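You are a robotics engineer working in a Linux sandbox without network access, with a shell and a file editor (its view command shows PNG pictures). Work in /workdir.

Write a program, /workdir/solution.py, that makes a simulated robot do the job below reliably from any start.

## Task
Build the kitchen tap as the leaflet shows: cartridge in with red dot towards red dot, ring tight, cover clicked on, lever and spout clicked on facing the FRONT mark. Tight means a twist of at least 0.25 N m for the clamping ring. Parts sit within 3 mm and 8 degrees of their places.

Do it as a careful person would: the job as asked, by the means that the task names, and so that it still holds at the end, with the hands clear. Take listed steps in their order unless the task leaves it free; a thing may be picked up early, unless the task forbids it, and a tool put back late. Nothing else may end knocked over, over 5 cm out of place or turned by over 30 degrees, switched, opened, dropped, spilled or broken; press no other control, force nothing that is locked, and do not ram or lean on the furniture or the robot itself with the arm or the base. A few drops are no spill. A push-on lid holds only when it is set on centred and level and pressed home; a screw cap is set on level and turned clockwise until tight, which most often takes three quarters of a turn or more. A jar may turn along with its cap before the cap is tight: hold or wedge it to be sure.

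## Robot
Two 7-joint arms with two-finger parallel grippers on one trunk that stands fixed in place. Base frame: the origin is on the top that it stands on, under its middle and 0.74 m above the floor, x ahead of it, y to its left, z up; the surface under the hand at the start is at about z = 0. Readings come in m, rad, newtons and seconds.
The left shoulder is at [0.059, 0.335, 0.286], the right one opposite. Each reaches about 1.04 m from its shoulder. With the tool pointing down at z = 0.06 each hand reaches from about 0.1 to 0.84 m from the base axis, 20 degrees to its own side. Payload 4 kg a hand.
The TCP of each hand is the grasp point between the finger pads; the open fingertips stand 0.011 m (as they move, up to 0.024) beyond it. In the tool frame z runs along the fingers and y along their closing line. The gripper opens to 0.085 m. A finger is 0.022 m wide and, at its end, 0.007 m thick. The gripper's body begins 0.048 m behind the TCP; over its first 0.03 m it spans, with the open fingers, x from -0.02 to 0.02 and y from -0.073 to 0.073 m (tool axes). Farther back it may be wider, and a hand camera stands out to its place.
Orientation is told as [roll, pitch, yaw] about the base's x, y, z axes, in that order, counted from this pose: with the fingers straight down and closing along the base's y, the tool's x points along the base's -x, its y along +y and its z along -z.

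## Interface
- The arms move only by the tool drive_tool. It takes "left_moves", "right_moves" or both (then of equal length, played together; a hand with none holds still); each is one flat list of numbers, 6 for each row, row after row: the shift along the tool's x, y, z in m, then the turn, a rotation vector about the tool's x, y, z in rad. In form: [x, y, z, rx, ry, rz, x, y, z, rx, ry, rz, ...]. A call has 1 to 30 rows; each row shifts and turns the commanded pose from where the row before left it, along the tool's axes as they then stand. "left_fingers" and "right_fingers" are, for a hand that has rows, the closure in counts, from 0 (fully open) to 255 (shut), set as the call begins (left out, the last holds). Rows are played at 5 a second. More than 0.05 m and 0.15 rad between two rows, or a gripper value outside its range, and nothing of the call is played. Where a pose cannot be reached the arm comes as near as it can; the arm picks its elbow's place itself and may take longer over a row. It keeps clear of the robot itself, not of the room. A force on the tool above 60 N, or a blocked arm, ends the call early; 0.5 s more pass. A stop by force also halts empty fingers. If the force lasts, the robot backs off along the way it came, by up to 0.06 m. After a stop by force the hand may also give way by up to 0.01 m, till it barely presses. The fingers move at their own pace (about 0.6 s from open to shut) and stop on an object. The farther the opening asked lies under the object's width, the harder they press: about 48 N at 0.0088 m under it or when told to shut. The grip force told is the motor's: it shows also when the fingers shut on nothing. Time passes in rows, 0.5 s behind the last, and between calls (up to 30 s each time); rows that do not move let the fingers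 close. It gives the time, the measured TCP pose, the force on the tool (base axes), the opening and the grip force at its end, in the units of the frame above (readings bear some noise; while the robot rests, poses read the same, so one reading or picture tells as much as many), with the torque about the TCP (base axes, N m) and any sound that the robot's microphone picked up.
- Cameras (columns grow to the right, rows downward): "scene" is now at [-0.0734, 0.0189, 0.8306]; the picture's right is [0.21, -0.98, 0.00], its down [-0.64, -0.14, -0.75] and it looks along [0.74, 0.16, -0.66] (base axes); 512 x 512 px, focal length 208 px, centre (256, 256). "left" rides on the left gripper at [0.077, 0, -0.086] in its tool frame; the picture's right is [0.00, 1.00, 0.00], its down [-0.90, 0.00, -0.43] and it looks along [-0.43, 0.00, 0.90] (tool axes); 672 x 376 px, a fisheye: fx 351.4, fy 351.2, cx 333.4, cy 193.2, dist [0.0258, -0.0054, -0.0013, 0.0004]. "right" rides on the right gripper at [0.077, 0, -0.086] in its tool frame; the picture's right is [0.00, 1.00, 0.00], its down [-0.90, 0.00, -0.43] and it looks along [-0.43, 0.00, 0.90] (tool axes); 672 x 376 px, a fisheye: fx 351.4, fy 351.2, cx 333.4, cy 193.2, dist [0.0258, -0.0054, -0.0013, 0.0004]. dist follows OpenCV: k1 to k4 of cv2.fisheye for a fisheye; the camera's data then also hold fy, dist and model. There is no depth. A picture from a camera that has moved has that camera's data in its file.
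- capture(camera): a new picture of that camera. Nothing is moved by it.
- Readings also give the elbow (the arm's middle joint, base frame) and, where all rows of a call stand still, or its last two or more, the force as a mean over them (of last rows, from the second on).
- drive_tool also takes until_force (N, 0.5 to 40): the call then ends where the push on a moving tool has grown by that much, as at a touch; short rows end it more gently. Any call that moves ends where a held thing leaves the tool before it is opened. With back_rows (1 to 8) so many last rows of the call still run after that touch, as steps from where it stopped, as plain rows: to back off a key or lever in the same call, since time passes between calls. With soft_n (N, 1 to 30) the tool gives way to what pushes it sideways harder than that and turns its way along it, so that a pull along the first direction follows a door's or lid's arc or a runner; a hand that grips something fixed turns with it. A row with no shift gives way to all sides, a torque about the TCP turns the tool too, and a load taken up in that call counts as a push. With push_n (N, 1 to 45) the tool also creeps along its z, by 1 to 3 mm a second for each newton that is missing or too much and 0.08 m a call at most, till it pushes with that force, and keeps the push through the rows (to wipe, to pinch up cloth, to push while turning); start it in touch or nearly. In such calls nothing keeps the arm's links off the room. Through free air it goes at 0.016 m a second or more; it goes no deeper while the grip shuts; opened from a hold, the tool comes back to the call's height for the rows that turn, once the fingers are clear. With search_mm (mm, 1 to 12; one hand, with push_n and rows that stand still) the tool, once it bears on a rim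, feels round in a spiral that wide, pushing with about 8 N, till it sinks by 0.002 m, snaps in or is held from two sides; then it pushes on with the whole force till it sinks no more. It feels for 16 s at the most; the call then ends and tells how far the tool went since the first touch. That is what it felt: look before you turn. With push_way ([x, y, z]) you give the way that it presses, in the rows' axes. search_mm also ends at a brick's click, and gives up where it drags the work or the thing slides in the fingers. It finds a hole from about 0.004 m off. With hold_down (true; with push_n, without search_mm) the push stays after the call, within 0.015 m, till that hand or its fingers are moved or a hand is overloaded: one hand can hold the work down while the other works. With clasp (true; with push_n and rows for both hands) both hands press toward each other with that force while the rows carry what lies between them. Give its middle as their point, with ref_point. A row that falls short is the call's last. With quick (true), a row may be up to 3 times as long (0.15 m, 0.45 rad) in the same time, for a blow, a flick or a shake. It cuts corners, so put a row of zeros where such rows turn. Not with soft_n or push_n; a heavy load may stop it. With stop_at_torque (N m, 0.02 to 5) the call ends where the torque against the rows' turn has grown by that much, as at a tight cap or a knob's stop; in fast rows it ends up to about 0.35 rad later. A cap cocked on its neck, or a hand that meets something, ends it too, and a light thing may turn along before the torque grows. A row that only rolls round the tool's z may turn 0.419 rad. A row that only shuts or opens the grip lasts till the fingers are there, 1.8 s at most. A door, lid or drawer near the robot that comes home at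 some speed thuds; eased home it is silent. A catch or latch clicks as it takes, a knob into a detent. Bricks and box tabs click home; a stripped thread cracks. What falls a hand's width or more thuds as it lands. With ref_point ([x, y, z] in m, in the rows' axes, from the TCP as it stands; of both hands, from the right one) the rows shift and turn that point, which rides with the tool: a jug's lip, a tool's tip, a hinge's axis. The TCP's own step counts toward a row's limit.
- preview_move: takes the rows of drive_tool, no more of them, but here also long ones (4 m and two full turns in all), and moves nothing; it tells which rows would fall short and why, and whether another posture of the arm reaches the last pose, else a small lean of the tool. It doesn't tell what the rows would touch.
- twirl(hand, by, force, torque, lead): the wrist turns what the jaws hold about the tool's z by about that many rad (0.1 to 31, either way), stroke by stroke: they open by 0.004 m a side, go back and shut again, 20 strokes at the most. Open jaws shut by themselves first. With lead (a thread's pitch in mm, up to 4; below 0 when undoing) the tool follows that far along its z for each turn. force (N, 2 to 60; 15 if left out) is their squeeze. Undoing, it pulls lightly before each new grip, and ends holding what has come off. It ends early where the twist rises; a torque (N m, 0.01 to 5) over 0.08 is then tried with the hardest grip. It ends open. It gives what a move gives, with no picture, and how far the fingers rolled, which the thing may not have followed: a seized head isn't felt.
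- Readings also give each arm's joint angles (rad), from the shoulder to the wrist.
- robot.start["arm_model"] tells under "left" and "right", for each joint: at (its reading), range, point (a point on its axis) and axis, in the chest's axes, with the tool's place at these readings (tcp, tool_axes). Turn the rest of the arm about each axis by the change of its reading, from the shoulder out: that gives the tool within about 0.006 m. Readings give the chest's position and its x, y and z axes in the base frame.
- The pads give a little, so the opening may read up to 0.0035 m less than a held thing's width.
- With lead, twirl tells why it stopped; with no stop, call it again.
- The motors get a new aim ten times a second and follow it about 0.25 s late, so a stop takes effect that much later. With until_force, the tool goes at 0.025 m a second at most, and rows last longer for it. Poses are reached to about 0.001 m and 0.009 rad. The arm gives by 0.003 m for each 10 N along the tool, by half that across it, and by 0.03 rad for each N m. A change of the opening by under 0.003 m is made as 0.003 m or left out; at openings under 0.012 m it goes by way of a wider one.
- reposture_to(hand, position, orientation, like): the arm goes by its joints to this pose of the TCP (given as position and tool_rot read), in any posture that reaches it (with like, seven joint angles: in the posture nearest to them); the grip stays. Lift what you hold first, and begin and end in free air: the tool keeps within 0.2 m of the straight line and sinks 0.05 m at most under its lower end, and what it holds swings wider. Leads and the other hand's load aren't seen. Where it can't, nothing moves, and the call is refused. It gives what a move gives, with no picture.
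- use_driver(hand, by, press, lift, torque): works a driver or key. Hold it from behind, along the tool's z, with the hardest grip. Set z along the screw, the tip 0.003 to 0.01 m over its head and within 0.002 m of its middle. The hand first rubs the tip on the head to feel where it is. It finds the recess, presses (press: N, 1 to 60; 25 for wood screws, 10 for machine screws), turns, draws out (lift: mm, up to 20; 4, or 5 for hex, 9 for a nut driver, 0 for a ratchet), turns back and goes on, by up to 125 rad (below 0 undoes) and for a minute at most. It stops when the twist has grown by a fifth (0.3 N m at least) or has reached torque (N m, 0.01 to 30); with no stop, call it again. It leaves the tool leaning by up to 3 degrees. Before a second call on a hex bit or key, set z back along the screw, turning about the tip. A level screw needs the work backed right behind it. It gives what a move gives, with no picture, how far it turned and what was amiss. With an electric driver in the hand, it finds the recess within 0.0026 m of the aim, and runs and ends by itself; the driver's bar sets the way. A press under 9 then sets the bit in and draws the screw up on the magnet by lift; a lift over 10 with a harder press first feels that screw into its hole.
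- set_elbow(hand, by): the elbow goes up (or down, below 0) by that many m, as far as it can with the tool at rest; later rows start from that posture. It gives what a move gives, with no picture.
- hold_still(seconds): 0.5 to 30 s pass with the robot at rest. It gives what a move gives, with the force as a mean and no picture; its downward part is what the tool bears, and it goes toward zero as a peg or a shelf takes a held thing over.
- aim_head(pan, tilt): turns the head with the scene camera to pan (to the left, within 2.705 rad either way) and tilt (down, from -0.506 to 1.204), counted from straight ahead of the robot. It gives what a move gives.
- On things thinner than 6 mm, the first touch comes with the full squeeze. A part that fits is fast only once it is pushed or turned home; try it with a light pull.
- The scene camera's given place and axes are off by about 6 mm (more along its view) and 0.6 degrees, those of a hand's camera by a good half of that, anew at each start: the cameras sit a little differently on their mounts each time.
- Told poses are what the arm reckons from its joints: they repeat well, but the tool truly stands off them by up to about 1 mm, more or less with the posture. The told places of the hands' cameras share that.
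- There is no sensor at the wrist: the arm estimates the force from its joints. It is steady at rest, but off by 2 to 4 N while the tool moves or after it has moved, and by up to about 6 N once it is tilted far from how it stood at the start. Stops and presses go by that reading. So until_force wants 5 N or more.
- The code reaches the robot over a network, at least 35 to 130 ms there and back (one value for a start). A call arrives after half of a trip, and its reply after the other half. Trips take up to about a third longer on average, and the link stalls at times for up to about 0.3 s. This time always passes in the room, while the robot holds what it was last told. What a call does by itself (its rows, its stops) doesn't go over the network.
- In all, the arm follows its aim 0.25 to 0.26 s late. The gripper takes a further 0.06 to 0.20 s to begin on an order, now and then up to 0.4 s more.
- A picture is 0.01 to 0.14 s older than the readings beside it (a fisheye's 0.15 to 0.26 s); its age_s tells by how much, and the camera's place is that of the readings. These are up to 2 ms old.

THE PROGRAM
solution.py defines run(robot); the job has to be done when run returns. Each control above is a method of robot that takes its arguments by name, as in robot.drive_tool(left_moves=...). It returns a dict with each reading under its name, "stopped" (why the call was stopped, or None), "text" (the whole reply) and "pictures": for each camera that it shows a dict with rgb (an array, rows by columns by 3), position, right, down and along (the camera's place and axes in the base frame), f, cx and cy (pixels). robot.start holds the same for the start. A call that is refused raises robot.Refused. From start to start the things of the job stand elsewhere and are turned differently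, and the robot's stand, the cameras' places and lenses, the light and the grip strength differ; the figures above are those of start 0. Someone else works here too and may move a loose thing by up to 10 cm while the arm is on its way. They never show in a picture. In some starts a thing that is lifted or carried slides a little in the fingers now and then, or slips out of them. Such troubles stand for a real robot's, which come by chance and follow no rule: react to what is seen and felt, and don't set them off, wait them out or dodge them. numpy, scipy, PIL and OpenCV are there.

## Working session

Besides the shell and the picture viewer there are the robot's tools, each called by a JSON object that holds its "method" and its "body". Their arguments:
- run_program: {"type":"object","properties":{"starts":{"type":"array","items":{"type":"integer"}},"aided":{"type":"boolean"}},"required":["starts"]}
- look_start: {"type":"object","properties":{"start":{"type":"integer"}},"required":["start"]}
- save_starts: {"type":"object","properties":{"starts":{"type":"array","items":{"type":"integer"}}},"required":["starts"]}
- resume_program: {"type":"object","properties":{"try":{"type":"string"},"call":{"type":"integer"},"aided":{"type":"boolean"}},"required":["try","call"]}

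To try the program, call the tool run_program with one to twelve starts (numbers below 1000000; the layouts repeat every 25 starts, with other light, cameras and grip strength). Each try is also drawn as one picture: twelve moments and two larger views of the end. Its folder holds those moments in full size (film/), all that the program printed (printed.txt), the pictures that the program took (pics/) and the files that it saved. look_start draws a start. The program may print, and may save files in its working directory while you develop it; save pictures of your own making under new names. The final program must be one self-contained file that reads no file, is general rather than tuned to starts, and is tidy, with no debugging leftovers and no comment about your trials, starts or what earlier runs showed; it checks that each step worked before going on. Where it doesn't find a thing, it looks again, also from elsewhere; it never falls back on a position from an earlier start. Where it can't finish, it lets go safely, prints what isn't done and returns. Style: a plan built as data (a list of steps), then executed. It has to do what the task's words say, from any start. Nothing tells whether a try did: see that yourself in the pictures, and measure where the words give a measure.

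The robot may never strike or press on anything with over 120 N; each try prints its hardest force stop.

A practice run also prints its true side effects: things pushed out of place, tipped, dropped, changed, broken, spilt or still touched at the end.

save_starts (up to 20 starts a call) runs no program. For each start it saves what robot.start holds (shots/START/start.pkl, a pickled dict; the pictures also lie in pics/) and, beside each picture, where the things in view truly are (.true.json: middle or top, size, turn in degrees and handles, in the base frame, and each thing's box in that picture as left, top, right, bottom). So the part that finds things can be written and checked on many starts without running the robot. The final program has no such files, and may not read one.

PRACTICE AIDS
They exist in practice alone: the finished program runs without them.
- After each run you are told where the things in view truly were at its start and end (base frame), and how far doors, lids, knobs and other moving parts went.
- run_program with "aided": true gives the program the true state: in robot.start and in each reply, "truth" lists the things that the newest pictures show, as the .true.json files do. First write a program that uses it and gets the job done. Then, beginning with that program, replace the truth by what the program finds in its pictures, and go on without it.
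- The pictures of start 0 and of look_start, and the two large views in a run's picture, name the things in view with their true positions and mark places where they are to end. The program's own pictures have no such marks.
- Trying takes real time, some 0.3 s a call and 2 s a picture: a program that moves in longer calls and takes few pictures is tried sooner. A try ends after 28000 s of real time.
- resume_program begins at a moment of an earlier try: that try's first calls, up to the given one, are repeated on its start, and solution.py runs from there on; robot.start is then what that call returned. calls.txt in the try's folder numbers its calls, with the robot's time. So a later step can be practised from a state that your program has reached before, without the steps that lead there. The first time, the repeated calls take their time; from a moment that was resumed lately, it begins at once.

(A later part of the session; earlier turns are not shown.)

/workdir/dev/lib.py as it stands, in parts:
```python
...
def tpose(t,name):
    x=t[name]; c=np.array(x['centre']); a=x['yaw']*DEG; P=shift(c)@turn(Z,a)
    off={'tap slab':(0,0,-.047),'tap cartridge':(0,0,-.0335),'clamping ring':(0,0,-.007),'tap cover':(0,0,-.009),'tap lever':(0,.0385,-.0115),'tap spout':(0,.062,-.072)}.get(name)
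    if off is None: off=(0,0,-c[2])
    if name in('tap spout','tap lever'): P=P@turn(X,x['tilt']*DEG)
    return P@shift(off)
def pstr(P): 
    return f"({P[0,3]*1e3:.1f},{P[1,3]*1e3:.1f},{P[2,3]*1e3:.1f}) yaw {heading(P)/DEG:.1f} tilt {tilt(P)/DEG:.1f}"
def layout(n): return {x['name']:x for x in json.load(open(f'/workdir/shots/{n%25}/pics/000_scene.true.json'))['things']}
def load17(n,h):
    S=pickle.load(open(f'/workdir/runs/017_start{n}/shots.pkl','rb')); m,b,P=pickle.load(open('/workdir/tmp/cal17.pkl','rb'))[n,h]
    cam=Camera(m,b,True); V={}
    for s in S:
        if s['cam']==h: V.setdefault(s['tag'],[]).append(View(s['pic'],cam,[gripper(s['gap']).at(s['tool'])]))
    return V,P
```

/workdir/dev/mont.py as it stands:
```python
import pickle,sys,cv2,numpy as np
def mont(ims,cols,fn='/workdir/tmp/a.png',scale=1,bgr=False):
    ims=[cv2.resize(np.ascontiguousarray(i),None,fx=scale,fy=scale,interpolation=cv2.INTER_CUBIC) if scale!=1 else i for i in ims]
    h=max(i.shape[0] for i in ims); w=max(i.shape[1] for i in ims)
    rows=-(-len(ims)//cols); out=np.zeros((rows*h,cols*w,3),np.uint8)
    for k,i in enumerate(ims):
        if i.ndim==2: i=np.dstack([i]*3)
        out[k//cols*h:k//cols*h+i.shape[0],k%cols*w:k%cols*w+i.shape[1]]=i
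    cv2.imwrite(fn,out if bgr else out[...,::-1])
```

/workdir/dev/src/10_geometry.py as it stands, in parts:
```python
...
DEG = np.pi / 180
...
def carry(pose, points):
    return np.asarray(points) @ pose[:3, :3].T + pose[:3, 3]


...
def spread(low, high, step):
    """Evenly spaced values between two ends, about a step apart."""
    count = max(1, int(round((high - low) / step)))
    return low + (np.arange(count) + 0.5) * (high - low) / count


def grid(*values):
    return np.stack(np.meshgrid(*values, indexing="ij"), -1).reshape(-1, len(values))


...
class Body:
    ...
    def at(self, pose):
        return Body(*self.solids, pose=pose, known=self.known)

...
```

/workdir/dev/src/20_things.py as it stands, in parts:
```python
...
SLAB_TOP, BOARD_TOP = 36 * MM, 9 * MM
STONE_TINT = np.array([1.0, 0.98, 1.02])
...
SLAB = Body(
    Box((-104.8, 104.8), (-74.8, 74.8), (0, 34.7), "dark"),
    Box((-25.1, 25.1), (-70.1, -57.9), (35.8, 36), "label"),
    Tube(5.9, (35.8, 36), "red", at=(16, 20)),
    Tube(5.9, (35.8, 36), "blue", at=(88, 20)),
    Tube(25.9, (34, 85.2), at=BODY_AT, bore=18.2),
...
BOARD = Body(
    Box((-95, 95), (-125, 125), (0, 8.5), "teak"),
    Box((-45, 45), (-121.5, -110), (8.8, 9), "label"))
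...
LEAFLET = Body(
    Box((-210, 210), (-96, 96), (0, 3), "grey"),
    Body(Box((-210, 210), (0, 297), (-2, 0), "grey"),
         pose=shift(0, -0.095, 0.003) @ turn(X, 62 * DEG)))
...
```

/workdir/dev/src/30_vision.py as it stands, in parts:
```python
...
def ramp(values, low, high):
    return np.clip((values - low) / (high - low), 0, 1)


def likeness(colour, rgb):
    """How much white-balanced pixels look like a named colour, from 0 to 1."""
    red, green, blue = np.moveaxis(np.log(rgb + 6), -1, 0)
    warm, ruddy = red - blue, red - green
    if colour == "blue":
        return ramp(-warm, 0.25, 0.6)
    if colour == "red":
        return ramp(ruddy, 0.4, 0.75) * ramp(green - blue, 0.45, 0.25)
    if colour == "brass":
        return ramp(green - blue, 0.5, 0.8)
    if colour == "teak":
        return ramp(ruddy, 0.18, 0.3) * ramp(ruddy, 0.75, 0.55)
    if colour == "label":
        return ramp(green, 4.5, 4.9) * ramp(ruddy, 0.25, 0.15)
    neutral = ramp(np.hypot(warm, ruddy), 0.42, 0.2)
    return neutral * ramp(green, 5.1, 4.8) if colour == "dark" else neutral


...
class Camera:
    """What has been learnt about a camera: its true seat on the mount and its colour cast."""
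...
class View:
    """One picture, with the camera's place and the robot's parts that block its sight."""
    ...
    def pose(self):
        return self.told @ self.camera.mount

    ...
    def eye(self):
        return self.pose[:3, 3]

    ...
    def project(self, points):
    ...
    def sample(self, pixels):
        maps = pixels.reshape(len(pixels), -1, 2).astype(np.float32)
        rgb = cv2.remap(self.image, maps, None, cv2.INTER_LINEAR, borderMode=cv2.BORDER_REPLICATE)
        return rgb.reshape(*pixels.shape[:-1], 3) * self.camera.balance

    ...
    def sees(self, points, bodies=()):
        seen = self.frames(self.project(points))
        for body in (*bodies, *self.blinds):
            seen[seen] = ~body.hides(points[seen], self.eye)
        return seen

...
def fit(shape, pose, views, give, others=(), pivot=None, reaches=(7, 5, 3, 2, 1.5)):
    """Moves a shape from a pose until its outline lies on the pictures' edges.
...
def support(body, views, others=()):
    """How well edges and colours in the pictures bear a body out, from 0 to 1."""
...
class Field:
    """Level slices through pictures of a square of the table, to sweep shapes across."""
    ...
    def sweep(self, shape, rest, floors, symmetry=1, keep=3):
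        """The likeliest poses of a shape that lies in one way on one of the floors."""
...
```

```bash
cd /workdir; cat dev/src/40_motion.py; cat dev/lib.py; cat dev/collect1.py
```

```text
# ---------------------------------------------------------------------------- arms and hands

TOOL_DOWN = turn(Y, np.pi)
LINK_RADIUS = 0.055
FULL_GAP = 0.085
TABLE = Body(Box((-600, 1400), (-1000, 1000), (-50, 0)))
TRUNK = Body(Pipe(60, [(0, 0, 0), (-80, 0, 850)]))


def zyz_angles(turns, flipped):
    """The angles about z, y and z that make each turn; flipped picks the other of the two sets."""
    angles = np.c_[np.arctan2(turns[:, 1, 2], turns[:, 0, 2]),
                   np.arccos(np.clip(turns[:, 2, 2], -1, 1)),
                   np.arctan2(turns[:, 2, 1], -turns[:, 2, 0])]
    other = (angles * (1, -1, 1) + (2 * np.pi, np.pi, 2 * np.pi)) % (2 * np.pi) - np.pi
    return np.where(flipped, other, angles)


class Arm:
    """Where joint angles put an arm, and which joint angles reach a pose."""

    CHOICES = grid(np.arange(-80, 81, 10) * DEG, (0, 1), (0, 1))
    JOINT_ROOM = np.array([0.25, 0.15, 0.25, 0.2, 0.25, 0.12, 0.3])

    def __init__(self, start, side):
        model = start["arm_model"][side]
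        chest = frame(start["chest position"], np.transpose(start["chest axes"]))
        self.read_at = np.array(model["at"])
        self.points = carry(chest, model["point"])
        self.axes = unit(model["axis"] @ chest[:3, :3].T)
        self.tool = chest @ frame(model["tcp"], np.transpose(model["tool_axes"]))
        self.low, self.high = np.transpose(model["range"])
        (self.upright,), (links,) = self.forward(np.zeros((1, 7)))
        self.shoulder = links[0]
        self.lengths = np.diff(np.r_[links[:, 2], self.upright[2, 3]])
        nudged = self.forward(np.eye(7) * 0.1)[0]
        self.signs = np.sign([twist(pose @ inverse(self.upright))[3:].sum() for pose in nudged])
        self.outward = np.sign(self.shoulder[1])

    def forward(self, joints):
        """The tool's pose and the places of shoulder, elbow and wrist for rows of angles."""
        pose, places = np.eye(4), []
        for point, axis, angles in zip(self.points, self.axes, (joints - self.read_at).T):
            step = np.tile(np.eye(4), (len(joints), 1, 1))
            step[:, :3, :3] = Rotation.from_rotvec(np.outer(angles, axis)).as_matrix()
            step[:, :3, 3] = point - step[:, :3, :3] @ point
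            pose = pose @ step
            places.append((pose @ np.r_[point, 1])[:, :3])
        return pose @ self.tool, np.stack(places[1::2], 1)

    def solutions(self, pose):
        """Joint angles for every swivel of the elbow and every branch; NaN where they don't do."""
        upper, lower, hand = self.lengths
        swivel, flip_shoulder, flip_wrist = self.CHOICES.T[..., None]
        line = np.tile(pose[:3, 3] - hand * pose[:3, 2] - self.shoulder, (len(swivel), 1))
        for _ in range(3):
            squared = (line ** 2).sum(1, keepdims=True)
            bend = np.arccos(np.clip((squared - upper ** 2 - lower ** 2) / (2 * upper * lower), -1, 1))
            rise = np.arctan2(lower * np.sin(bend), upper + lower * np.cos(bend))
            left = unit(np.cross(Z, line))
            out = np.cross(unit(line), left) * np.cos(swivel) + left * np.sin(swivel)
            along, hinge = unit(line) * np.cos(rise) + out * np.sin(rise), np.cross(out, unit(line))
            upper_arm = np.stack([np.cross(hinge, along), hinge, along], -1)
            forearm = upper_arm @ Rotation.from_rotvec(bend * Y).as_matrix()
            wrist = forearm.transpose(0, 2, 1) @ pose[:3, :3] @ self.upright[:3, :3].T
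            joints = self.signs * np.c_[zyz_angles(upper_arm, flip_shoulder), bend,
                                        zyz_angles(wrist, flip_wrist)]
            miss = pose[:3, 3] - self.forward(joints)[0][:, :3, 3]
            line = line + miss
        usable = ((joints > self.low + self.JOINT_ROOM) & (joints < self.high - self.JOINT_ROOM)
                  & (np.linalg.norm(miss, axis=1, keepdims=True) < 0.008))
        return np.where(usable.all(1, keepdims=True), joints, np.nan)

    def postures(self, poses):
        """Ways to pass through nearby poses in one posture, with how awkward each is."""
        joints = np.array([self.solutions(pose) for pose in poses])
        room = np.minimum(joints - self.low, self.high - joints)[..., ::2]
        awkward = (np.exp(-room / 0.35).sum(-1) * 3
                   + 2 * np.exp(-(joints[..., [1, 5]] / 0.35) ** 2).sum(-1)
                   + 2 * np.exp(-joints[..., 3] / 0.4)).max(0)
        awkward += (self.CHOICES[:, 0] * self.outward - 0.25) ** 2
        usable = np.isfinite(awkward) & (np.abs(np.diff(joints, axis=0)) < 1.7).all((0, 2))
        return joints[:, usable], awkward[usable]

    def link_points(self, joints):
        shoulder, elbow, wrist = np.moveaxis(self.forward(joints)[1], 1, 0)
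        return np.stack([shoulder + (elbow - shoulder) * part for part in (0.5, 0.65, 0.8)]
                        + [elbow + (wrist - elbow) * part for part in np.linspace(0, 1, 7)], 1)


def clearance(points, bodies, within=0.03):
    """The least distance of each set of points from the bodies, up to a limit."""
    return np.min([np.full(points.shape[:-2], within)]
                  + [body.nearness(points, within).min(-1) for body in bodies], axis=0)


def along_poses(poses, points):
    poses = np.asarray(poses)
    return points @ poses[:, :3, :3].transpose(0, 2, 1) + poses[:, None, :3, 3]


def between(first, last, count):
    step = twist(inverse(first) @ last)
    return [first @ untwist(step * part) for part in np.linspace(0, 1, count + 1)[1:]]


class Link:
    """The robot, its newest readings and the snaps that it has heard."""

    def __init__(self, robot):
        self.robot, self.readings, self.snaps = robot, robot.start, 0

    def call(self, control, **arguments):
        try:
            self.readings = getattr(self.robot, control)(**arguments)
        except self.robot.Refused as refusal:
            raise Setback(f"{control} was refused: {refusal}") from None
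        self.snaps += any("heard" in line and ("snap" in line or "click" in line)
                          for line in self.readings["text"].splitlines())
        return self.readings

    def picture(self, camera):
        return self.robot.capture(camera=camera)["pictures"][camera]


@dataclass
class Load:
    """A part in a hand, with its pose in the tool's frame."""
    part: "Part"
    hold: np.ndarray
    width: float


class Hand:
    def __init__(self, link, side):
        self.link, self.side = link, side
        self.arm = Arm(link.readings, side)
        self.camera = Camera()
        self.load = None
        self.lens = inverse(self.pose) @ View(link.readings["pictures"][side], self.camera, ()).told

    def reading(self, name):
        return np.array(self.link.readings[f"{self.side}_{name}"], float)

    @property
    def pose(self):
        axes = Rotation.from_euler("xyz", self.reading("tool_rot")).as_matrix()
        return frame(self.reading("position"), axes) @ TOOL_DOWN

    @property
    def joints(self):
        return self.reading("joint angles")

    @property
    def gap(self):
        return float(np.clip(self.reading("finger_gap"), 0, FULL_GAP))

    @property
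    def push(self):
        """How hard the tool bears down."""
        return self.reading("ft_force")[2]

    def bodies(self):
        links = self.arm.forward(self.joints[None])[1][0] / MM
        return [Body(Pipe(LINK_RADIUS / MM, [links[0] * (1, 1, 0), *links])),
                WRIST.at(self.pose), gripper(self.gap).at(self.pose)]

    def drive(self, rows, **options):
        moves = {f"{self.side}_moves": [float(number) for number in np.ravel(rows)]}
        return self.link.call("drive_tool", **moves, **options)["stopped"]

    def slide(self, pose, step=0.02, **options):
        """Moves straight to a pose. Tells why it was stopped, if it was."""
        distance, angle = apart(self.pose, pose)
        poses = [self.pose, *between(self.pose, pose, int(max(distance / step, angle / 0.1)) + 1)]
        rows = [twist(inverse(first) @ second) for first, second in zip(poses, poses[1:])]
        for first in range(0, len(rows), 30):
            stopped = self.drive(rows[first:first + 30], **options)
            if stopped:
                return stopped
        return None

    def settle(self, seconds=0.7):
        self.link.call("hold_still", seconds=seconds)

    def line_up(self, pose):
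        """Goes to a nearby pose in free air as exactly as the readings allow."""
        for _ in range(4):
            self.settle(0.5)
            distance, angle = apart(self.pose, pose)
            if distance < 0.15 * MM and angle < 0.2 * DEG:
                return
            self.slide(pose)

    def fingers(self, gap):
        counts = int(round(255 * (1 - np.clip(gap / FULL_GAP, 0, 1))))
        self.drive(np.zeros(6), **{f"{self.side}_fingers": counts})

    def reposture(self, pose, joints):
        angles = Rotation.from_matrix((pose @ TOOL_DOWN)[:3, :3]).as_euler("xyz")
        return self.link.call("reposture_to", hand=self.side, position=pose[:3, 3].tolist(),
                              orientation=angles.tolist(), like=joints.tolist())["stopped"]

    def look(self):
        self.settle()
        return View(self.link.picture(self.side), self.camera, [gripper(self.gap).at(self.pose)])

    def postures(self, poses, obstacles):
        """Joint angles at the first pose from which all poses are reached, the best first."""
        joints, awkward = self.arm.postures(poses)
        if not len(awkward):
            return []
        links = np.hstack([self.arm.link_points(each) for each in joints])
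        free = clearance(links, obstacles, 0.1) > LINK_RADIUS + 0.025
        cost = awkward + np.abs(joints[0] - self.joints) @ (0.4, 0.4, 0.4, 0.2, 0.3, 0.3, 0.1)
        return [joints[0, index] for index in np.argsort(cost) if free[index]]

    def hull(self, step=0.015):
        """Points all over the hand and what it holds, in the tool's frame."""
        points = [gripper(self.gap).skin(step), WRIST.skin(0.03)]
        if self.load:
            points.append(self.load.part.shape.at(self.load.hold).skin(0.01))
        return np.vstack(points)

    def leg_is_clear(self, first, last, obstacles):
        joints = np.linspace(first, last, int(np.abs(last - first).max() / 0.06) + 5)
        poses = self.arm.forward(joints)[0]
        places = poses[:, :3, 3]
        line = Pipe(0, (places[[0, -1]] + [[0], [1e-6]]) / MM)
        if line.distance(places).max() > 0.17 or places[:, 2].min() < places[[0, -1], 2].min() - 0.04:
            return False
        links = clearance(self.arm.link_points(joints), obstacles, LINK_RADIUS + 0.02)
        if links.min() < min(links[0], links[-1]) - 0.005:
            return False
        room = clearance(along_poses(poses, self.hull()), obstacles, 0.03)
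        gone = np.linalg.norm(places - places[0], axis=1)
        left = np.linalg.norm(places - places[-1], axis=1)
        wanted = np.minimum(0.028, np.minimum(room[0] + 0.1 * gone, room[-1] + 0.1 * left) - 0.003)
        return (room > wanted).all()

    def routes(self, poses, obstacles):
        """Clear ways to the first pose, each a list of poses with joint angles; low ones first."""
        def raised(pose, joints, height):
            if pose[2, 3] > height - 0.02:
                return []
            above = shift(0, 0, height - pose[2, 3]) @ pose
            options = self.arm.solutions(above)
            change = np.nan_to_num(np.abs(options - joints).sum(1), nan=np.inf)
            return [(above, options[change.argmin()])] if change.min() < 3 else []

        postures = self.postures(poses, obstacles)
        tried = set()
        for choice in (postures[:1], postures[1:16:3]):
            for height, joints in itertools.product((0, 0.17, 0.23, 0.3, 0.38), choice):
                route = (raised(self.pose, self.joints, height) + raised(poses[0], joints, height)
                         + [(poses[0], joints)])
                stops = np.array([self.joints] + [angles for _, angles in route])
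                if stops.tobytes() not in tried and all(
                        self.leg_is_clear(*leg, obstacles) for leg in zip(stops, stops[1:])):
                    yield route
                tried.add(stops.tobytes())
import sys,glob,pickle,json,time; sys.path.insert(0,'/workdir/dev')
for _f in sorted(glob.glob('/workdir/dev/src/*.py')): exec(compile(open(_f).read(),_f,'exec'))
from mont import mont
np.set_printoptions(precision=2,suppress=True,linewidth=170)
def overlay(view,bodies,centre=None,half=60,scale=4,others=True,spacing=3):
    im=np.asarray(view.picture['rgb'])
    if centre is None: x0=y0=0; crop=im
    else:
        u=view.project(np.asarray(centre,float)); x0=int(np.clip(u[0]-half,0,im.shape[1]-2*half)); y0=int(np.clip(u[1]-half,0,im.shape[0]-2*half)); crop=im[y0:y0+2*half,x0:x0+2*half]
    out=cv2.resize(np.ascontiguousarray(crop),None,fx=scale,fy=scale,interpolation=cv2.INTER_CUBIC)
    for k,b in enumerate(bodies):
        L=visible_outline(b,view,[o for o in bodies if o is not b] if others else [],spacing)
        for p in view.project(L[:,:3]):
            cv2.circle(out,(int(((p[0]-x0+.5)*scale-.5)*16),int(((p[1]-y0+.5)*scale-.5)*16)),int(16*max(.6,scale/4)),[(0,255,0),(255,0,255),(0,255,255),(255,0,0)][k%4],-1,cv2.LINE_AA,4)
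    return out
def tpose(t,name):
    x=t[name]; c=np.array(x['centre']); a=x['yaw']*DEG; P=shift(c)@turn(Z,a)
    off={'tap slab':(0,0,-.047),'tap cartridge':(0,0,-.0335),'clamping ring':(0,0,-.007),'tap cover':(0,0,-.009),'tap lever':(0,.0385,-.0115),'tap spout':(0,.062,-.072)}.get(name)
    if off is None: off=(0,0,-c[2])
    if name in('tap spout','tap lever'): P=P@turn(X,x['tilt']*DEG)
    return P@shift(off)
def pstr(P): 
    return f"({P[0,3]*1e3:.1f},{P[1,3]*1e3:.1f},{P[2,3]*1e3:.1f}) yaw {heading(P)/DEG:.1f} tilt {tilt(P)/DEG:.1f}"
def layout(n): return {x['name']:x for x in json.load(open(f'/workdir/shots/{n%25}/pics/000_scene.true.json'))['things']}
def load17(n,h):
    S=pickle.load(open(f'/workdir/runs/017_start{n}/shots.pkl','rb')); m,b,P=pickle.load(open('/workdir/tmp/cal17.pkl','rb'))[n,h]
    cam=Camera(m,b,True); V={}
    for s in S:
        if s['cam']==h: V.setdefault(s['tag'],[]).append(View(s['pic'],cam,[gripper(s['gap']).at(s['tool'])]))
    return V,P


import pickle
def truth_pose(x):
    c=np.array(x['centre']); return shift(c[:2],0)@turn(Z,x['yaw']*DEG)
def vantage(hand,target,distance,lean,azimuth):
    out=turn(Z,azimuth)[:3,0]*np.sin(lean)+Z*np.cos(lean)
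    right=turn(Z,azimuth)[:3,1]*-1
    cam=frame(target+out*distance,np.c_[right,np.cross(-out,right),-out])@turn(X,-6*DEG)
    return cam@inverse(hand.lens)
def run(robot):
    L=Link(robot); H={s:Hand(L,s) for s in('left','right')}; shots=[]
    T={x['name']:x for x in robot.start['truth']}
    def go(h,pose,obs):
        o=H['left' if h.side=='right' else 'right']
        r=next(h.routes([pose],obs+[TRUNK]+o.bodies()),None)
        if r is None: return False
        for p,j in r:
            try: st=h.reposture(p,j)
            except Setback as e: print('refused',str(e)[:200]); return False
            if st or np.abs(h.joints-j).max()>.15: print('stop',st,j.round(2),h.joints)
        return True
    def park(h,obs): return go(h,shift(.36,h.arm.outward*.48,.42)@turn(Z,-np.pi/2*h.arm.outward)@TOOL_DOWN,obs)
    low=[Body(Box((150,1400),(-1000,1000),(-50,300)))]
    for h in H.values(): h.slide(shift(0,0,.42-h.pose[2,3])@h.pose,0.04)
    for h in H.values(): print('park',park(h,low),L.readings['t'])
    L.call('aim_head',pan=0,tilt=.85); H['left'].settle()
    r=robot.capture(camera='scene'); shots.append(dict(tag='scene',cam='scene',pic=r['pictures']['scene'],truth=r['truth'],read={k:v for k,v in L.readings.items() if k!='pictures'}))
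    T.update({x['name']:x for x in r['truth']})
    obs=[TABLE,SLAB.at(truth_pose(T['tap slab'])),Body(Box((-220,220),(-110,110),(0,275))).at(truth_pose(T['tap leaflet']))]
    obs+=[Body(Box((-20,20),(-80,80),(0,160))).at(truth_pose(T['tap spout']))]
    def views(h,tag,target,specs):
        az0=np.arctan2(*(target-h.arm.shoulder)[1::-1])
        for dist,lean,az,off in specs:
            for d in (0,15,-15,30,-30,50,-50):
                if go(h,vantage(h,target+np.r_[off,0],dist,lean*DEG,az0+(az+d)*DEG),obs):
                    h.settle(); r=robot.capture(camera=h.side); shots.append(dict(tag=tag,cam=h.side,pic=r['pictures'][h.side],truth=r['truth'],tool=h.pose,gap=h.gap)); break
            else: print('no view',h.side,tag,az)
    c=lambda n,z:np.r_[T[n]['centre'][:2],z]
    for side,board,parts in(('right','valve parts board',('tap cartridge','clamping ring','tap cover')),('left','spout parts board',('tap lever',))):
        h=H[side]
        views(h,'slab',c('tap slab',.036),[(.27,15,-130,(.03,0)),(.23,40,-75,(0,.04)),(.2,20,-20,(-.03,0)),(.24,42,30,(0,-.04)),(.2,22,80,(.02,.02)),(.25,35,130,(0,0))])
        views(h,board,c(board,.02),[(.34,18,110,(0,0)),(.34,18,0,(0,0)),(.34,18,-110,(0,0))])
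        views(h,parts[0],c(parts[0],.025),[(.2,30,-100,(0,0)),(.2,30,0,(0,0)),(.2,30,100,(0,0))])
        print('park',park(h,obs),L.readings['t'])
    pickle.dump(shots,open('shots.pkl','wb'))
```

View /workdir/start0/pics/000_scene.png

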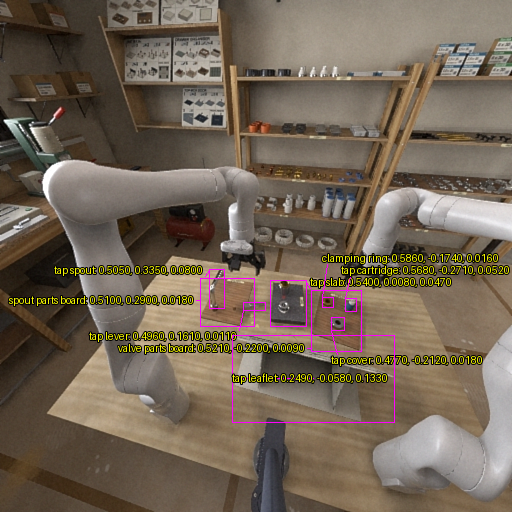

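```bash
cd /workdir; cat dev/mont.py; ls runs; ls runs/017_start25; python - <<'E'
import sys; sys.path.insert(0,'dev')
from lib import *
for n in range(25):
    T=layout(n)
    print(n,' '.join(f"{k.split()[-1][:4] if 'board' not in k else k[0]+'brd'}({x['centre'][0]:.2f},{x['centre'][1]:.2f},{x['yaw']:.0f})" for k,x in T.items() if k in('tap slab','tap leaflet','valve parts board','spout parts board')))
print(json.dumps(layout(0),indent=0)[:1500])
E
```

```text
import pickle,sys,cv2,numpy as np
def mont(ims,cols,fn='/workdir/tmp/a.png',scale=1,bgr=False):
    ims=[cv2.resize(np.ascontiguousarray(i),None,fx=scale,fy=scale,interpolation=cv2.INTER_CUBIC) if scale!=1 else i for i in ims]
    h=max(i.shape[0] for i in ims); w=max(i.shape[1] for i in ims)
    rows=-(-len(ims)//cols); out=np.zeros((rows*h,cols*w,3),np.uint8)
    for k,i in enumerate(ims):
        if i.ndim==2: i=np.dstack([i]*3)
        out[k//cols*h:k//cols*h+i.shape[0],k%cols*w:k%cols*w+i.shape[1]]=i
    cv2.imwrite(fn,out if bgr else out[...,::-1])
003_start6
004_start1
005_start16
007_start1
008_start41
009_start41
010_start16
010_start41
011_start41
012_start41
013_start41
014_start66
015_start116
015_start66
015_start91
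016_start16
017_start25
017_start28
017_start31
017_start32
017_start35
017_start48
calls.txt
film
film.png
pics
printed.txt
shots.pkl
solution.py
0 slab(0.54,0.01,6) vbrd(0.52,-0.22,80) sbrd(0.51,0.29,90) leaf(0.25,-0.06,88)
1 slab(0.46,0.02,-58) leaf(0.34,0.26,43) sbrd(0.63,0.19,42) vbrd(0.27,-0.18,41)
2 slab(0.49,-0.01,36) leaf(0.32,0.23,44) vbrd(0.27,-0.18,41) sbrd(0.66,0.21,50)
3 slab(0.47,0.00,43) leaf(0.34,0.28,41) vbrd(0.31,-0.15,45) sbrd(0.65,0.20,56)
4 slab(0.50,-0.01,64) leaf(0.27,0.19,45) sbrd(0.64,0.20,45) vbrd(0.28,-0.16,33)
5 slab(0.47,0.03,-50) leaf(0.31,0.25,46) sbrd(0.66,0.21,52) vbrd(0.28,-0.15,42)
6 slab(0.44,0.07,133) leaf(0.29,0.28,45) vbrd(0.25,-0.12,47) sbrd(0.62,0.26,52)
7 slab(0.42,0.07,-133) leaf(0.27,0.27,40) sbrd(0.60,0.23,45) vbrd(0.26,-0.11,47)
8 slab(0.45,0.05,60) leaf(0.34,0.28,52) sbrd(0.64,0.20,45) vbrd(0.28,-0.18,35)
9 slab(0.52,-0.01,132) leaf(0.30,0.24,46) vbrd(0.28,-0.17,52) sbrd(0.67,0.23,40)
10 slab(0.42,0.00,43) leaf(0.20,0.20,47) sbrd(0.57,0.20,45) vbrd(0.23,-0.14,38)
11 slab(0.52,-0.02,-50) leaf(0.30,0.23,47) vbrd(0.26,-0.17,42) sbrd(0.65,0.21,51)
12 slab(0.47,0.07,-51) leaf(0.30,0.22,47) vbrd(0.28,-0.17,34) sbrd(0.64,0.20,45)
13 slab(0.48,0.00,33) leaf(0.36,0.29,39) vbrd(0.30,-0.14,45) sbrd(0.64,0.20,44)
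14 slab(0.44,0.06,51) leaf(0.28,0.20,44) vbrd(0.28,-0.15,48) sbrd(0.66,0.21,38)
15 slab(0.51,0.03,-38) leaf(0.31,0.24,46) vbrd(0.32,-0.15,52) sbrd(0.65,0.21,50)
16 slab(0.51,-0.01,94) vbrd(0.46,-0.27,95) sbrd(0.46,0.24,85) leaf(0.19,0.00,89)
17 slab(0.48,0.01,-37) leaf(0.30,0.23,44) sbrd(0.62,0.18,49) vbrd(0.29,-0.16,37)
18 slab(0.48,0.02,-4) leaf(0.38,0.30,42) sbrd(0.64,0.20,45) vbrd(0.28,-0.16,43)
19 slab(0.50,-0.03,-64) leaf(0.27,0.21,42) sbrd(0.65,0.21,38) vbrd(0.27,-0.17,40)
20 slab(0.51,0.01,73) vbrd(0.46,-0.25,89) sbrd(0.47,0.26,86) leaf(0.20,-0.04,85)
21 slab(0.46,0.03,-8) leaf(0.37,0.29,46) vbrd(0.28,-0.18,57) sbrd(0.67,0.23,41)
22 slab(0.50,-0.05,-46) leaf(0.23,0.17,46) sbrd(0.63,0.19,47) vbrd(0.29,-0.17,54)
23 slab(0.48,-0.02,-52) leaf(0.24,0.17,42) sbrd(0.65,0.21,43) vbrd(0.27,-0.17,54)
24 slab(0.47,0.01,124) leaf(0.27,0.20,38) sbrd(0.64,0.20,45) vbrd(0.30,-0.16,54)
{
"tap slab": {
"name": "tap slab",
"centre": [
0.54,
0.008,
0.047
],
"size": [
0.21,
0.15,
0.094
],
"yaw": 6.0,
"tilt": 0,
"foot_top_z": [
0.0,
0.094
],
"box": [
270,
280,
306,
326
]
},
"tap cartridge": {
"name": "tap cartridge",
"centre": [
0.568,
-0.271,
0.052
],
"size": [
0.035,
0.035,
0.077
],
"yaw": 80.0,
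"tilt": 0,
"foot_top_z": [
0.013,
0.09
],
"box": [
345,
298,
356,
311
]
},
"clamping ring": {
"name": "clamping ring",
"centre": [
0.586,
-0.174,
0.016
],
"size": [
0.046,
0.046,
0.014
],
"yaw": -144.0,
"tilt": 0,
"foot_top_z": [
0.009,
0.023
],
"box": [
322,
297,
333,
307
]
},
"tap cover": {
"name": "tap cover",
"centre": [
0.477,
-0.212,
0.018
],
"size": [
0.052,
0.052,
0.018
],
"yaw": 80.0,
"tilt": 0,
"foot_top_z": [
0.009,
0.027
],
"box": [
331,
317,
344,
330
]
},
"tap lever": {
"name": "tap lever",
"centre": [
0.496,
0.161,
0.011
],
"size": [
0.026,
0.103,
0.023
],
"yaw": 26.0,
"tilt": 17,
"foot_top_z": [
-0.015,
0.037
],
"box": [
243,
302,
265,
310
]
},
"tap spout": {
"name": "tap spout",
"centre": [
0.505,
0.335,
0.08
],
"size": [
0.03,
0.154,
0.144
],
"yaw": 90.0,
"tilt": 3,
"foot_top_z": [
0.005,
0.156
],
"box": [
209,
269,
224,
308
]
},
"valve parts board": {
"name": "valve parts board",
"centre": [
0.521,
-0.22,
0.009
],
"size": [
0.19,
0.25,
0.018
],
"yaw": 80.0,
"tilt": 0,
"foot_top_z": [
0.0,
0.018
],
"box": [
311,
290,
361,
351
]
},
"spout parts board": {
"name": "spout parts board",
"centre": [
0.51,
0.29,
0.018
],
"size": [
0.19,
0.25,
0.035
],
"yaw": 
```

```bash
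cd /workdir; cat > tmp/t1.py <<'E'
import sys; sys.path.insert(0,'dev')
from lib import *
ims=[]
for n in (25,28,31,32,35,48):
    S=pickle.load(open(f'runs/017_start{n}/shots.pkl','rb')); T=layout(n)
    v=View(S[0]['pic'],Camera(),[])
    slab=SLAB.at(tpose(T,'tap slab'))
    pts=carry(slab.pose,grid(spread(-.09,.09,.005),spread(-.05,.06,.005),[SLAB_TOP]))
    g=np.median(v.sample(v.project(pts)),axis=0); v.camera.balance=np.float32(g.mean()/g*STONE_TINT)
    out=[f'{n} stone {g}']
    def stat(v,pts):
        pts=pts[v.sees(pts)]
        r,gr,b=np.log(v.sample(v.project(pts))+6).T
        return f"rud {np.percentile(r-gr,[20,50,80])} gb {np.median(gr-b):.2f} g {np.median(gr):.2f}"
    for b in('valve parts board','spout parts board'):
        out.append(stat(v,carry(tpose(T,b),grid(spread(-.09,.09,.005),spread(-.1,.12,.005),[BOARD_TOP]))))
    out.append('table '+stat(v,carry(tpose(T,'valve parts board'),grid(spread(-.2,-.11,.005),spread(-.1,.12,.005),[0]))))
    print('\n   '.join(out))
    for h,b in(('right','valve parts board'),('left','spout parts board')):
        V,P=load17(n,h); w=V[b][0]
        print('   hand',stat(w,carry(tpose(T,b),grid(spread(-.09,.09,.005),spread(-.1,.12,.005),[BOARD_TOP]))),'| table',stat(w,carry(tpose(T,b),grid(spread(-.1,.1,.005),spread(-.17,-.135,.005),[0]))))
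E
python tmp/t1.py; sed -n 1,200p dev/e8.py | head -80
```

```text
25 stone [74.75 74.35 78.36]
   rud [0.21 0.23 0.25] gb 0.24 g 4.63
   rud [0.21 0.23 0.24] gb 0.25 g 4.85
   table rud [0.11 0.11 0.12] gb 0.20 g 4.96
   hand rud [0.22 0.24 0.25] gb 0.23 g 4.60 | table rud [0.1  0.11 0.12] gb 0.19 g 4.93
   hand rud [0.18 0.23 0.25] gb 0.24 g 4.76 | table rud [0.1  0.11 0.11] gb 0.19 g 5.07
28 stone [99.44 95.86 98.61]
   rud [0.21 0.24 0.25] gb 0.24 g 4.72
   rud [0.19 0.21 0.23] gb 0.23 g 4.91
   table rud [0.1  0.11 0.12] gb 0.19 g 5.04
   hand rud [0.22 0.24 0.26] gb 0.24 g 4.60 | table rud [0.11 0.11 0.12] gb 0.19 g 4.96
   hand rud [0.15 0.22 0.25] gb 0.24 g 4.86 | table rud [0.1  0.11 0.12] gb 0.18 g 5.19
31 stone [92.09 89.18 84.36]
   rud [0.19 0.21 0.24] gb 0.23 g 4.75
   rud [0.18 0.19 0.21] gb 0.22 g 4.82
   table rud [0.09 0.1  0.1 ] gb 0.18 g 5.01
   hand rud [0.21 0.23 0.26] gb 0.25 g 4.76 | table rud [0.1  0.11 0.11] gb 0.20 g 5.08
   hand rud [0.11 0.21 0.23] gb 0.24 g 4.88 | table rud [0.09 0.1  0.11] gb 0.17 g 5.22
32 stone [87.51 86.32 92.45]
   rud [0.22 0.24 0.26] gb 0.24 g 4.65
   rud [0.19 0.21 0.23] gb 0.22 g 4.86
   table rud [0.11 0.11 0.12] gb 0.19 g 4.96
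   hand rud [0.22 0.24 0.26] gb 0.24 g 4.77 | table rud [0.11 0.12 0.12] gb 0.20 g 5.10
   hand rud [0.16 0.22 0.25] gb 0.24 g 4.89 | table rud [0.1  0.11 0.12] gb 0.18 g 5.22
35 stone [77.26 74.86 75.4 ]
   rud [0.21 0.24 0.25] gb 0.25 g 4.49
   rud [0.19 0.22 0.23] gb 0.23 g 4.70
   table rud [0.1  0.11 0.12] gb 0.21 g 4.79
   hand rud [0.22 0.25 0.26] gb 0.23 g 4.69 | table rud [0.11 0.12 0.13] gb 0.20 g 5.02
   hand rud [0.18 0.23 0.25] gb 0.23 g 4.72 | table rud [0.09 0.1  0.11] gb 0.17 g 5.04
48 stone [87.26 80.26 78.87]
   rud [0.19 0.22 0.24] gb 0.23 g 4.63
   rud [0.15 0.2  0.22] gb 0.21 g 4.72
   table rud [0.09 0.1  0.11] gb 0.19 g 4.88
   hand rud [0.21 0.23 0.25] gb 0.23 g 4.88 | table rud [0.08 0.11 0.13] gb 0.20 g 5.09
   hand rud [0.16 0.23 0.25] gb 0.23 g 4.79 | table rud [0.1  0.11 0.12] gb 0.18 g 5.13
def press(b,h,name,Fs=(6,10,14,18,22,26,30,34,38,42,45),**k):
    o=[]
    for F in Fs:
        r=zrows(b,h,0,5,push_n=F,soft_n=3,**k); o.append(f"{r[h+'_ft_force'][2]}N@{r[h+'_position'][2]*1000:.1f}{extra(r)}")
        if 'snap' in r['text']: break
    print(name,*o); state(b,[name])
def run(robot):
    b=Bot(robot); T=b.truth(); b.grip=lambda h,c:b.call('drive_tool',**{h+'_moves':[0.]*6,h+'_fingers':int(c)})
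    import builtins
    S=T['tap slab']; a=np.radians(S['yaw']); loc=lambda x,y:np.array(S['centre'][:2])+rz(a)[:2,:2]@[x,y]
    body=loc(.052,.02); sock=loc(-.048,.02); h='right'
    b.go('left',[0.55,0.35,0.35])
    def lost(): 
        if b.last[h+'_finger_gap']<0.004: print('LOST'); state(b,['tap','ring']); return True
    C=T['tap cartridge']; y0=np.radians(C['yaw'])-np.pi; y1=a-np.pi
    repost(b,h,[*C['centre'][:2],0.18],y0); b.grip(h,cnt(0.035)); fine(b,h,[*C['centre'][:2],0.101],y0); b.grip(h,255)
    zrows(b,h,-0.09,8); repost(b,h,[*body,0.2],y1); fine(b,h,[*body,0.187],y1)
    if lost(): return
    state(b,['cartr']); r=zrows(b,h,0,10,push_n=25,search_mm=4); say(b,h,'cart'); state(b,['cartr'])
    b.grip(h,cnt(0.035)); zrows(b,h,-0.06,3)
    for nm,d,z in (('clamping ring',0.046,0.012),('tap cover',0.052,0.013)):
        C={x['name']:x for x in robot.capture(camera='scene')['truth']}.get(nm) or T[nm]; y=-2
        repost(b,h,[*C['centre'][:2],0.15],y); b.grip(h,cnt(d+0.02)); fine(b,h,[*C['centre'][:2],z+tip(d)],y); b.grip(h,255)
        zrows(b,h,-0.13,8); repost(b,h,[*body,0.17],y); fine(b,h,[*body,0.15],y)
        if lost(): return
        state(b,[nm]); zrows(b,h,0,10,push_n=8,soft_n=3); say(b,h,nm)
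        if d<0.05:
            for i in range(3):
                r=b.call('twirl',hand=h,by=25,force=25,torque=0.4,lead=1.5); say(b,h,'twirl'); state(b,['ring'])
                if 'twist' in r['text']: break
        else:
            b.grip(h,cnt(0.07)); zrows(b,h,-0.04,3); b.grip(h,cnt(0.031)); fine(b,h,[*body,0.135]); press(b,h,'tap cover')
        zrows(b,h,-0.06,3)
    repost(b,h,[0.4,-0.3,0.3],-2)
    h='left'; y=a+np.pi/2; C=T['tap lever']; ca=np.radians(C['yaw']); hub=np.array(C['centre'][:2])+rz(ca)[:2,:2]@[0,0.0385]; y0=ca+np.pi/2
    repost(b,h,[*hub,0.22],y0); b.grip(h,cnt(0.05)); fine(b,h,[*hub,0.024+tip(0.026)],y0); b.grip(h,255)
    zrows(b,h,-0.03,6); zrows(b,h,-0.1,5); repost(b,h,[*body,0.18],y); fine(b,h,[*body,0.162],y)
    if lost(): return
    state(b,['lever']); zrows(b,h,0,10,push_n=8,search_mm=3); say(b,h,'search'); press(b,h,'tap lever')
    b.grip(h,cnt(0.05)); zrows(b,h,-0.1,4)
    C=T['tap spout']; ca=np.radians(C['yaw']); y0=ca+np.pi/2
    f=np.array([np.sin(ca),-np.cos(ca)]); base=np.array(C['centre'][:2])-f*0.0655
    Q=Rot.from_rotvec(np.cross([0,0,1],[*f,0])*np.radians(3)).as_matrix(); Rg=Q@down(y0); gx,gz=0.03,0.135
    g=np.r_[base,0.035]+Q@np.r_[f*gx,gz-0.026]
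    repost(b,h,g-Rg[:,2]*0.1,y0,R=Rg); b.grip(h,cnt(0.045)); fine(b,h,g,R=Rg); b.grip(h,255)
    zrows(b,h,-0.04,10); zrows(b,h,-0.04,4); f2=np.array([np.sin(a),-np.cos(a)])
    repost(b,h,[*(sock+f2*gx),0.24],y); fine(b,h,[*(sock+f2*gx),0.066+gz+0.004],y)
    if lost(): return
    state(b,['tap spout']); zrows(b,h,0,10,push_n=5,soft_n=3); say(b,h,'in')
    b.grip(h,cnt(0.045)); zrows(b,h,-0.005,2); fine(b,h,[*(sock+f2*0.004),0.165],y); b.grip(h,255);  state(b,['tap spout']); press(b,h,'tap spout')
    b.grip(h,cnt(0.045)); zrows(b,h,-0.08,4)
```

```bash
cd /workdir; python - <<'E'
import re
p='dev/src/30_vision.py'; s=open(p).read()
s=s.replace('''return ramp(ruddy, 0.18, 0.3) * ramp(ruddy, 0.75, 0.55)''','''return ramp(ruddy, 0.13, 0.19) * ramp(green - blue, 0.45, 0.33)''')
s=s.replace('''return ramp(green, 4.5, 4.9) * ramp(ruddy, 0.25, 0.15)''','''return ramp(green, 4.5, 4.9) * ramp(ruddy, 0.2, 0.1)''')
s=s.replace('''neutral = ramp(np.hypot(warm, ruddy), 0.42, 0.2)''','''neutral = ramp(np.hypot(warm, ruddy), 0.32, 0.18)''')
open(p,'w').write(s)
E
cat > tmp/t2.py <<'E'
import sys; sys.path.insert(0,'dev')
from lib import *
ims=[]
for n in (25,28,31,32,35,48):
    S=pickle.load(open(f'runs/017_start{n}/shots.pkl','rb')); T=layout(n)
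    v=View(S[0]['pic'],Camera(),[]); t0=time.time()
    give=np.array([.02,.02,.002,.3*DEG,.3*DEG,5*DEG])
    def find(shape,centre,half,keep,sym=1,others=()):
        F=Field([v],np.array(centre),half,.006); out=[]
        for sc,p in F.sweep(shape,np.eye(4),[0],sym,keep):
            p=fit(shape,p,[v],give,others,reaches=(4,3,2,1.5)); out.append((sc,*support(shape.at(p),[v],others),p))
        return out
    def show(name,out,true):
        for sc,e,s,p in out: print(f'  {name} sweep {sc:.2f} edge {e:.2f} shade {s:.2f}', pstr(p), 'err',min(np.linalg.norm((p-t)[:2,3])*1e3 for t in true).round())
    print(n)
    out=find(SLAB,(.45,0),.7,3); show('slab',out,[tpose(T,'tap slab')]); slab=SLAB.at(out[0][3])
    pts=carry(slab.pose,grid(spread(-.09,.09,.005),spread(-.05,.06,.005),[SLAB_TOP]))
    g=np.median(v.sample(v.project(pts)),axis=0); v.camera.balance=np.float32(g.mean()/g*STONE_TINT)
    out=find(LEAFLET,(.45,0),.7,2); show('leaf',out,[tpose(T,'tap leaflet')]); leaf=LEAFLET.at(out[0][3])
    out=find(BOARD,slab.pose[:2,3],.5,5,1,[slab,leaf]); show('board',out,[tpose(T,'valve parts board'),tpose(T,'spout parts board')])
    print('  t',time.time()-t0)
E
python tmp/t2.py
```

```text
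25
  slab sweep 0.32 edge 0.31 shade 0.15 (232.0,-34.5,-0.1) yaw 88.4 tilt 0.0 err 311.0
  slab sweep 0.30 edge 0.22 shade 0.35 (236.4,-66.3,0.0) yaw -94.9 tilt 0.0 err 313.0
  slab sweep 0.28 edge 0.53 shade 0.53 (544.0,13.3,-0.5) yaw 6.2 tilt 0.0 err 7.0
  leaf sweep 0.42 edge 0.57 shade 1.00 (237.2,-52.3,-1.0) yaw 87.7 tilt 0.3 err 13.0
  leaf sweep 0.37 edge 0.52 shade 0.89 (50.0,236.9,-0.7) yaw -90.0 tilt 0.3 err 356.0
  board sweep 0.35 edge 0.66 shade 0.93 (513.8,296.7,-0.1) yaw 90.2 tilt 0.1 err 8.0
  board sweep 0.33 edge 0.53 shade 0.43 (509.1,296.7,-0.2) yaw -89.5 tilt 0.1 err 7.0
  board sweep 0.28 edge 0.50 shade 0.36 (519.7,-212.8,0.1) yaw -99.7 tilt 0.1 err 7.0
  board sweep 0.28 edge 0.56 shade 0.86 (524.1,-213.5,-0.1) yaw 80.5 tilt 0.0 err 7.0
  board sweep 0.25 edge 0.47 shade 0.06 (235.9,-53.1,-0.2) yaw -0.6 tilt 0.0 err 330.0
  t 1.2801430225372314
28
  slab sweep 0.28 edge 0.60 shade 0.35 (472.3,-3.2,-1.1) yaw 42.6 tilt 0.0 err 6.0
  slab sweep 0.27 edge 0.34 shade 0.21 (453.7,-21.1,-0.0) yaw -136.8 tilt 0.0 err 26.0
  slab sweep 0.24 edge 0.34 shade 0.16 (477.0,23.9,-0.0) yaw -134.9 tilt 0.0 err 25.0
  leaf sweep 0.40 edge 0.67 shade 0.99 (346.1,272.0,-1.2) yaw 40.9 tilt 0.9 err 8.0
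  leaf sweep 0.39 edge 0.59 shade 0.90 (347.8,273.4,-0.9) yaw -139.2 tilt 0.4 err 9.0
  board sweep 0.35 edge 0.67 shade 0.87 (309.9,-145.3,-0.7) yaw 44.5 tilt 0.0 err 4.0
  board sweep 0.35 edge 0.60 shade 0.87 (650.3,197.2,0.1) yaw 56.1 tilt 0.0 err 7.0
  board sweep 0.33 edge 0.56 shade 0.39 (649.0,198.2,0.2) yaw -124.2 tilt 0.0 err 6.0
  board sweep 0.33 edge 0.44 shade 0.34 (298.2,-155.0,-0.2) yaw -135.5 tilt 0.0 err 12.0
  board sweep 0.32 edge 0.43 shade 0.79 (300.6,-114.1,0.1) yaw 134.0 tilt 0.0 err 32.0
  t 1.1103477478027344
31
  slab sweep 0.30 edge 0.48 shade 0.19 (447.2,79.4,0.3) yaw -46.9 tilt 0.0 err 11.0
  slab sweep 0.29 edge 0.64 shade 0.44 (447.3,79.7,0.1) yaw 133.2 tilt 0.1 err 12.0
  slab sweep 0.22 edge 0.28 shade 0.14 (493.6,74.9,-0.1) yaw -137.2 tilt 0.0 err 53.0
  leaf sweep 0.39 edge 0.65 shade 0.99 (287.1,296.3,0.3) yaw 44.7 tilt 0.8 err 12.0
  leaf sweep 0.38 edge 0.41 shade 0.89 (276.2,285.5,0.1) yaw -135.6 tilt 0.1 err 11.0
  board sweep 0.37 edge 0.58 shade 0.84 (627.9,272.0,0.4) yaw 51.5 tilt 0.1 err 16.0
  board sweep 0.35 edge 0.61 shade 0.43 (627.4,272.3,0.4) yaw -128.3 tilt 0.0 err 16.0
  board sweep 0.34 edge 0.65 shade 0.87 (247.6,-115.5,0.8) yaw 46.7 tilt 0.1 err 8.0
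  board sweep 0.30 edge 0.38 shade 0.49 (236.9,-114.3,0.1) yaw -127.2 tilt 0.0 err 13.0
  board sweep 0.27 edge 0.38 shade 0.75 (699.5,271.6,0.2) yaw 131.3 tilt 0.0 err 79.0
  t 1.092578411102295
32
  slab sweep 0.32 edge 0.66 shade 0.46 (420.3,80.0,-0.9) yaw -132.3 tilt 0.0 err 9.0
  slab sweep 0.28 edge 0.48 shade 0.25 (421.0,79.4,-0.5) yaw 47.7 tilt 0.0 err 9.0
  slab sweep 0.25 edge 0.33 shade 0.14 (379.8,76.6,-0.4) yaw -42.7 tilt 0.0 err 40.0
  leaf sweep 0.38 edge 0.71 shade 0.98 (269.3,279.8,0.4) yaw 40.9 tilt 1.0 err 8.0
  leaf sweep 0.38 edge 0.51 shade 0.94 (269.7,279.9,0.7) yaw -139.2 tilt 0.1 err 8.0
  board sweep 0.34 edge 0.71 shade 0.90 (598.0,243.5,-0.0) yaw 45.4 tilt 0.1 err 11.0
  board sweep 0.34 edge 0.64 shade 0.45 (597.8,243.8,-0.1) yaw -134.7 tilt 0.1 err 11.0
  board sweep 0.31 edge 0.65 shade 0.87 (258.2,-100.8,-0.4) yaw 47.3 tilt 0.0 err 9.0
  board sweep 0.31 edge 0.43 shade 0.34 (243.0,-73.0,0.3) yaw 138.3 tilt 0.0 err 39.0
  board sweep 0.31 edge 0.46 shade 0.32 (243.8,-115.6,-0.3) yaw -132.8 tilt 0.0 err 13.0
  t 1.1206769943237305
35
  slab sweep 0.28 edge 0.68 shade 0.36 (427.9,-6.3,-0.1) yaw 43.0 tilt 0.0 err 9.0
  slab sweep 0.25 edge 0.44 shade 0.15 (428.1,-6.6,-0.1) yaw -136.7 tilt 0.0 err 10.0
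  slab sweep 0.24 edge 0.20 shade 0.31 (124.9,146.9,-0.1) yaw -129.5 tilt 0.0 err 330.0
  leaf sweep 0.39 edge 0.56 shade 0.93 (202.3,191.5,-0.2) yaw -133.4 tilt 0.2 err 7.0
  leaf sweep 0.38 edge 0.64 shade 0.99 (202.7,191.8,0.4) yaw 46.8 tilt 1.2 err 7.0
  board sweep 0.34 edge 0.56 shade 0.42 (568.2,194.3,0.2) yaw -134.2 tilt 0.0 err 4.0
  board sweep 0.34 edge 0.61 shade 0.85 (569.4,193.9,0.4) yaw 45.7 tilt 0.1 err 5.0
  board sweep 0.29 edge 0.60 shade 0.79 (232.7,-144.3,0.8) yaw 38.5 tilt 0.1 err 10.0
  board sweep 0.28 edge 0.36 shade 0.46 (238.9,-106.2,0.0) yaw 125.6 tilt 0.0 err 33.0
  board sweep 0.28 edge 0.40 shade 0.47 (632.8,189.1,0.4) yaw 137.1 tilt 0.1 err 67.0
  t 1.0368459224700928
48
  slab sweep 0.29 edge 0.57 shade 0.37 (469.3,-21.9,-1.2) yaw -51.3 tilt 0.0 err 14.0
  slab sweep 0.27 edge 0.42 shade 0.16 (468.1,-19.3,-0.7) yaw 128.7 tilt 0.0 err 15.0
  slab sweep 0.23 edge 0.25 shade 0.28 (154.6,129.9,-0.2) yaw -127.6 tilt 0.0 err 362.0
  leaf sweep 0.38 edge 0.60 shade 0.97 (229.2,170.4,-0.7) yaw 43.7 tilt 0.8 err 13.0
  leaf sweep 0.38 edge 0.52 shade 0.87 (231.7,168.8,1.5) yaw -137.3 tilt 0.6 err 10.0
  board sweep 0.36 edge 0.61 shade 0.36 (630.2,210.1,-0.2) yaw -136.3 tilt 0.0 err 24.0
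  board sweep 0.36 edge 0.64 shade 0.83 (630.5,210.3,-0.4) yaw 43.9 tilt 0.0 err 24.0
  board sweep 0.31 edge 0.60 shade 0.79 (254.6,-173.8,-0.9) yaw 53.9 tilt 0.1 err 12.0
  board sweep 0.28 edge 0.37 shade 0.42 (246.2,-176.9,-0.2) yaw -132.2 tilt 0.0 err 21.0
  board sweep 0.27 edge 0.40 shade 0.72 (695.8,199.3,0.1) yaw 124.2 tilt 0.0 err 44.0
  t 1.0278947353363037
```

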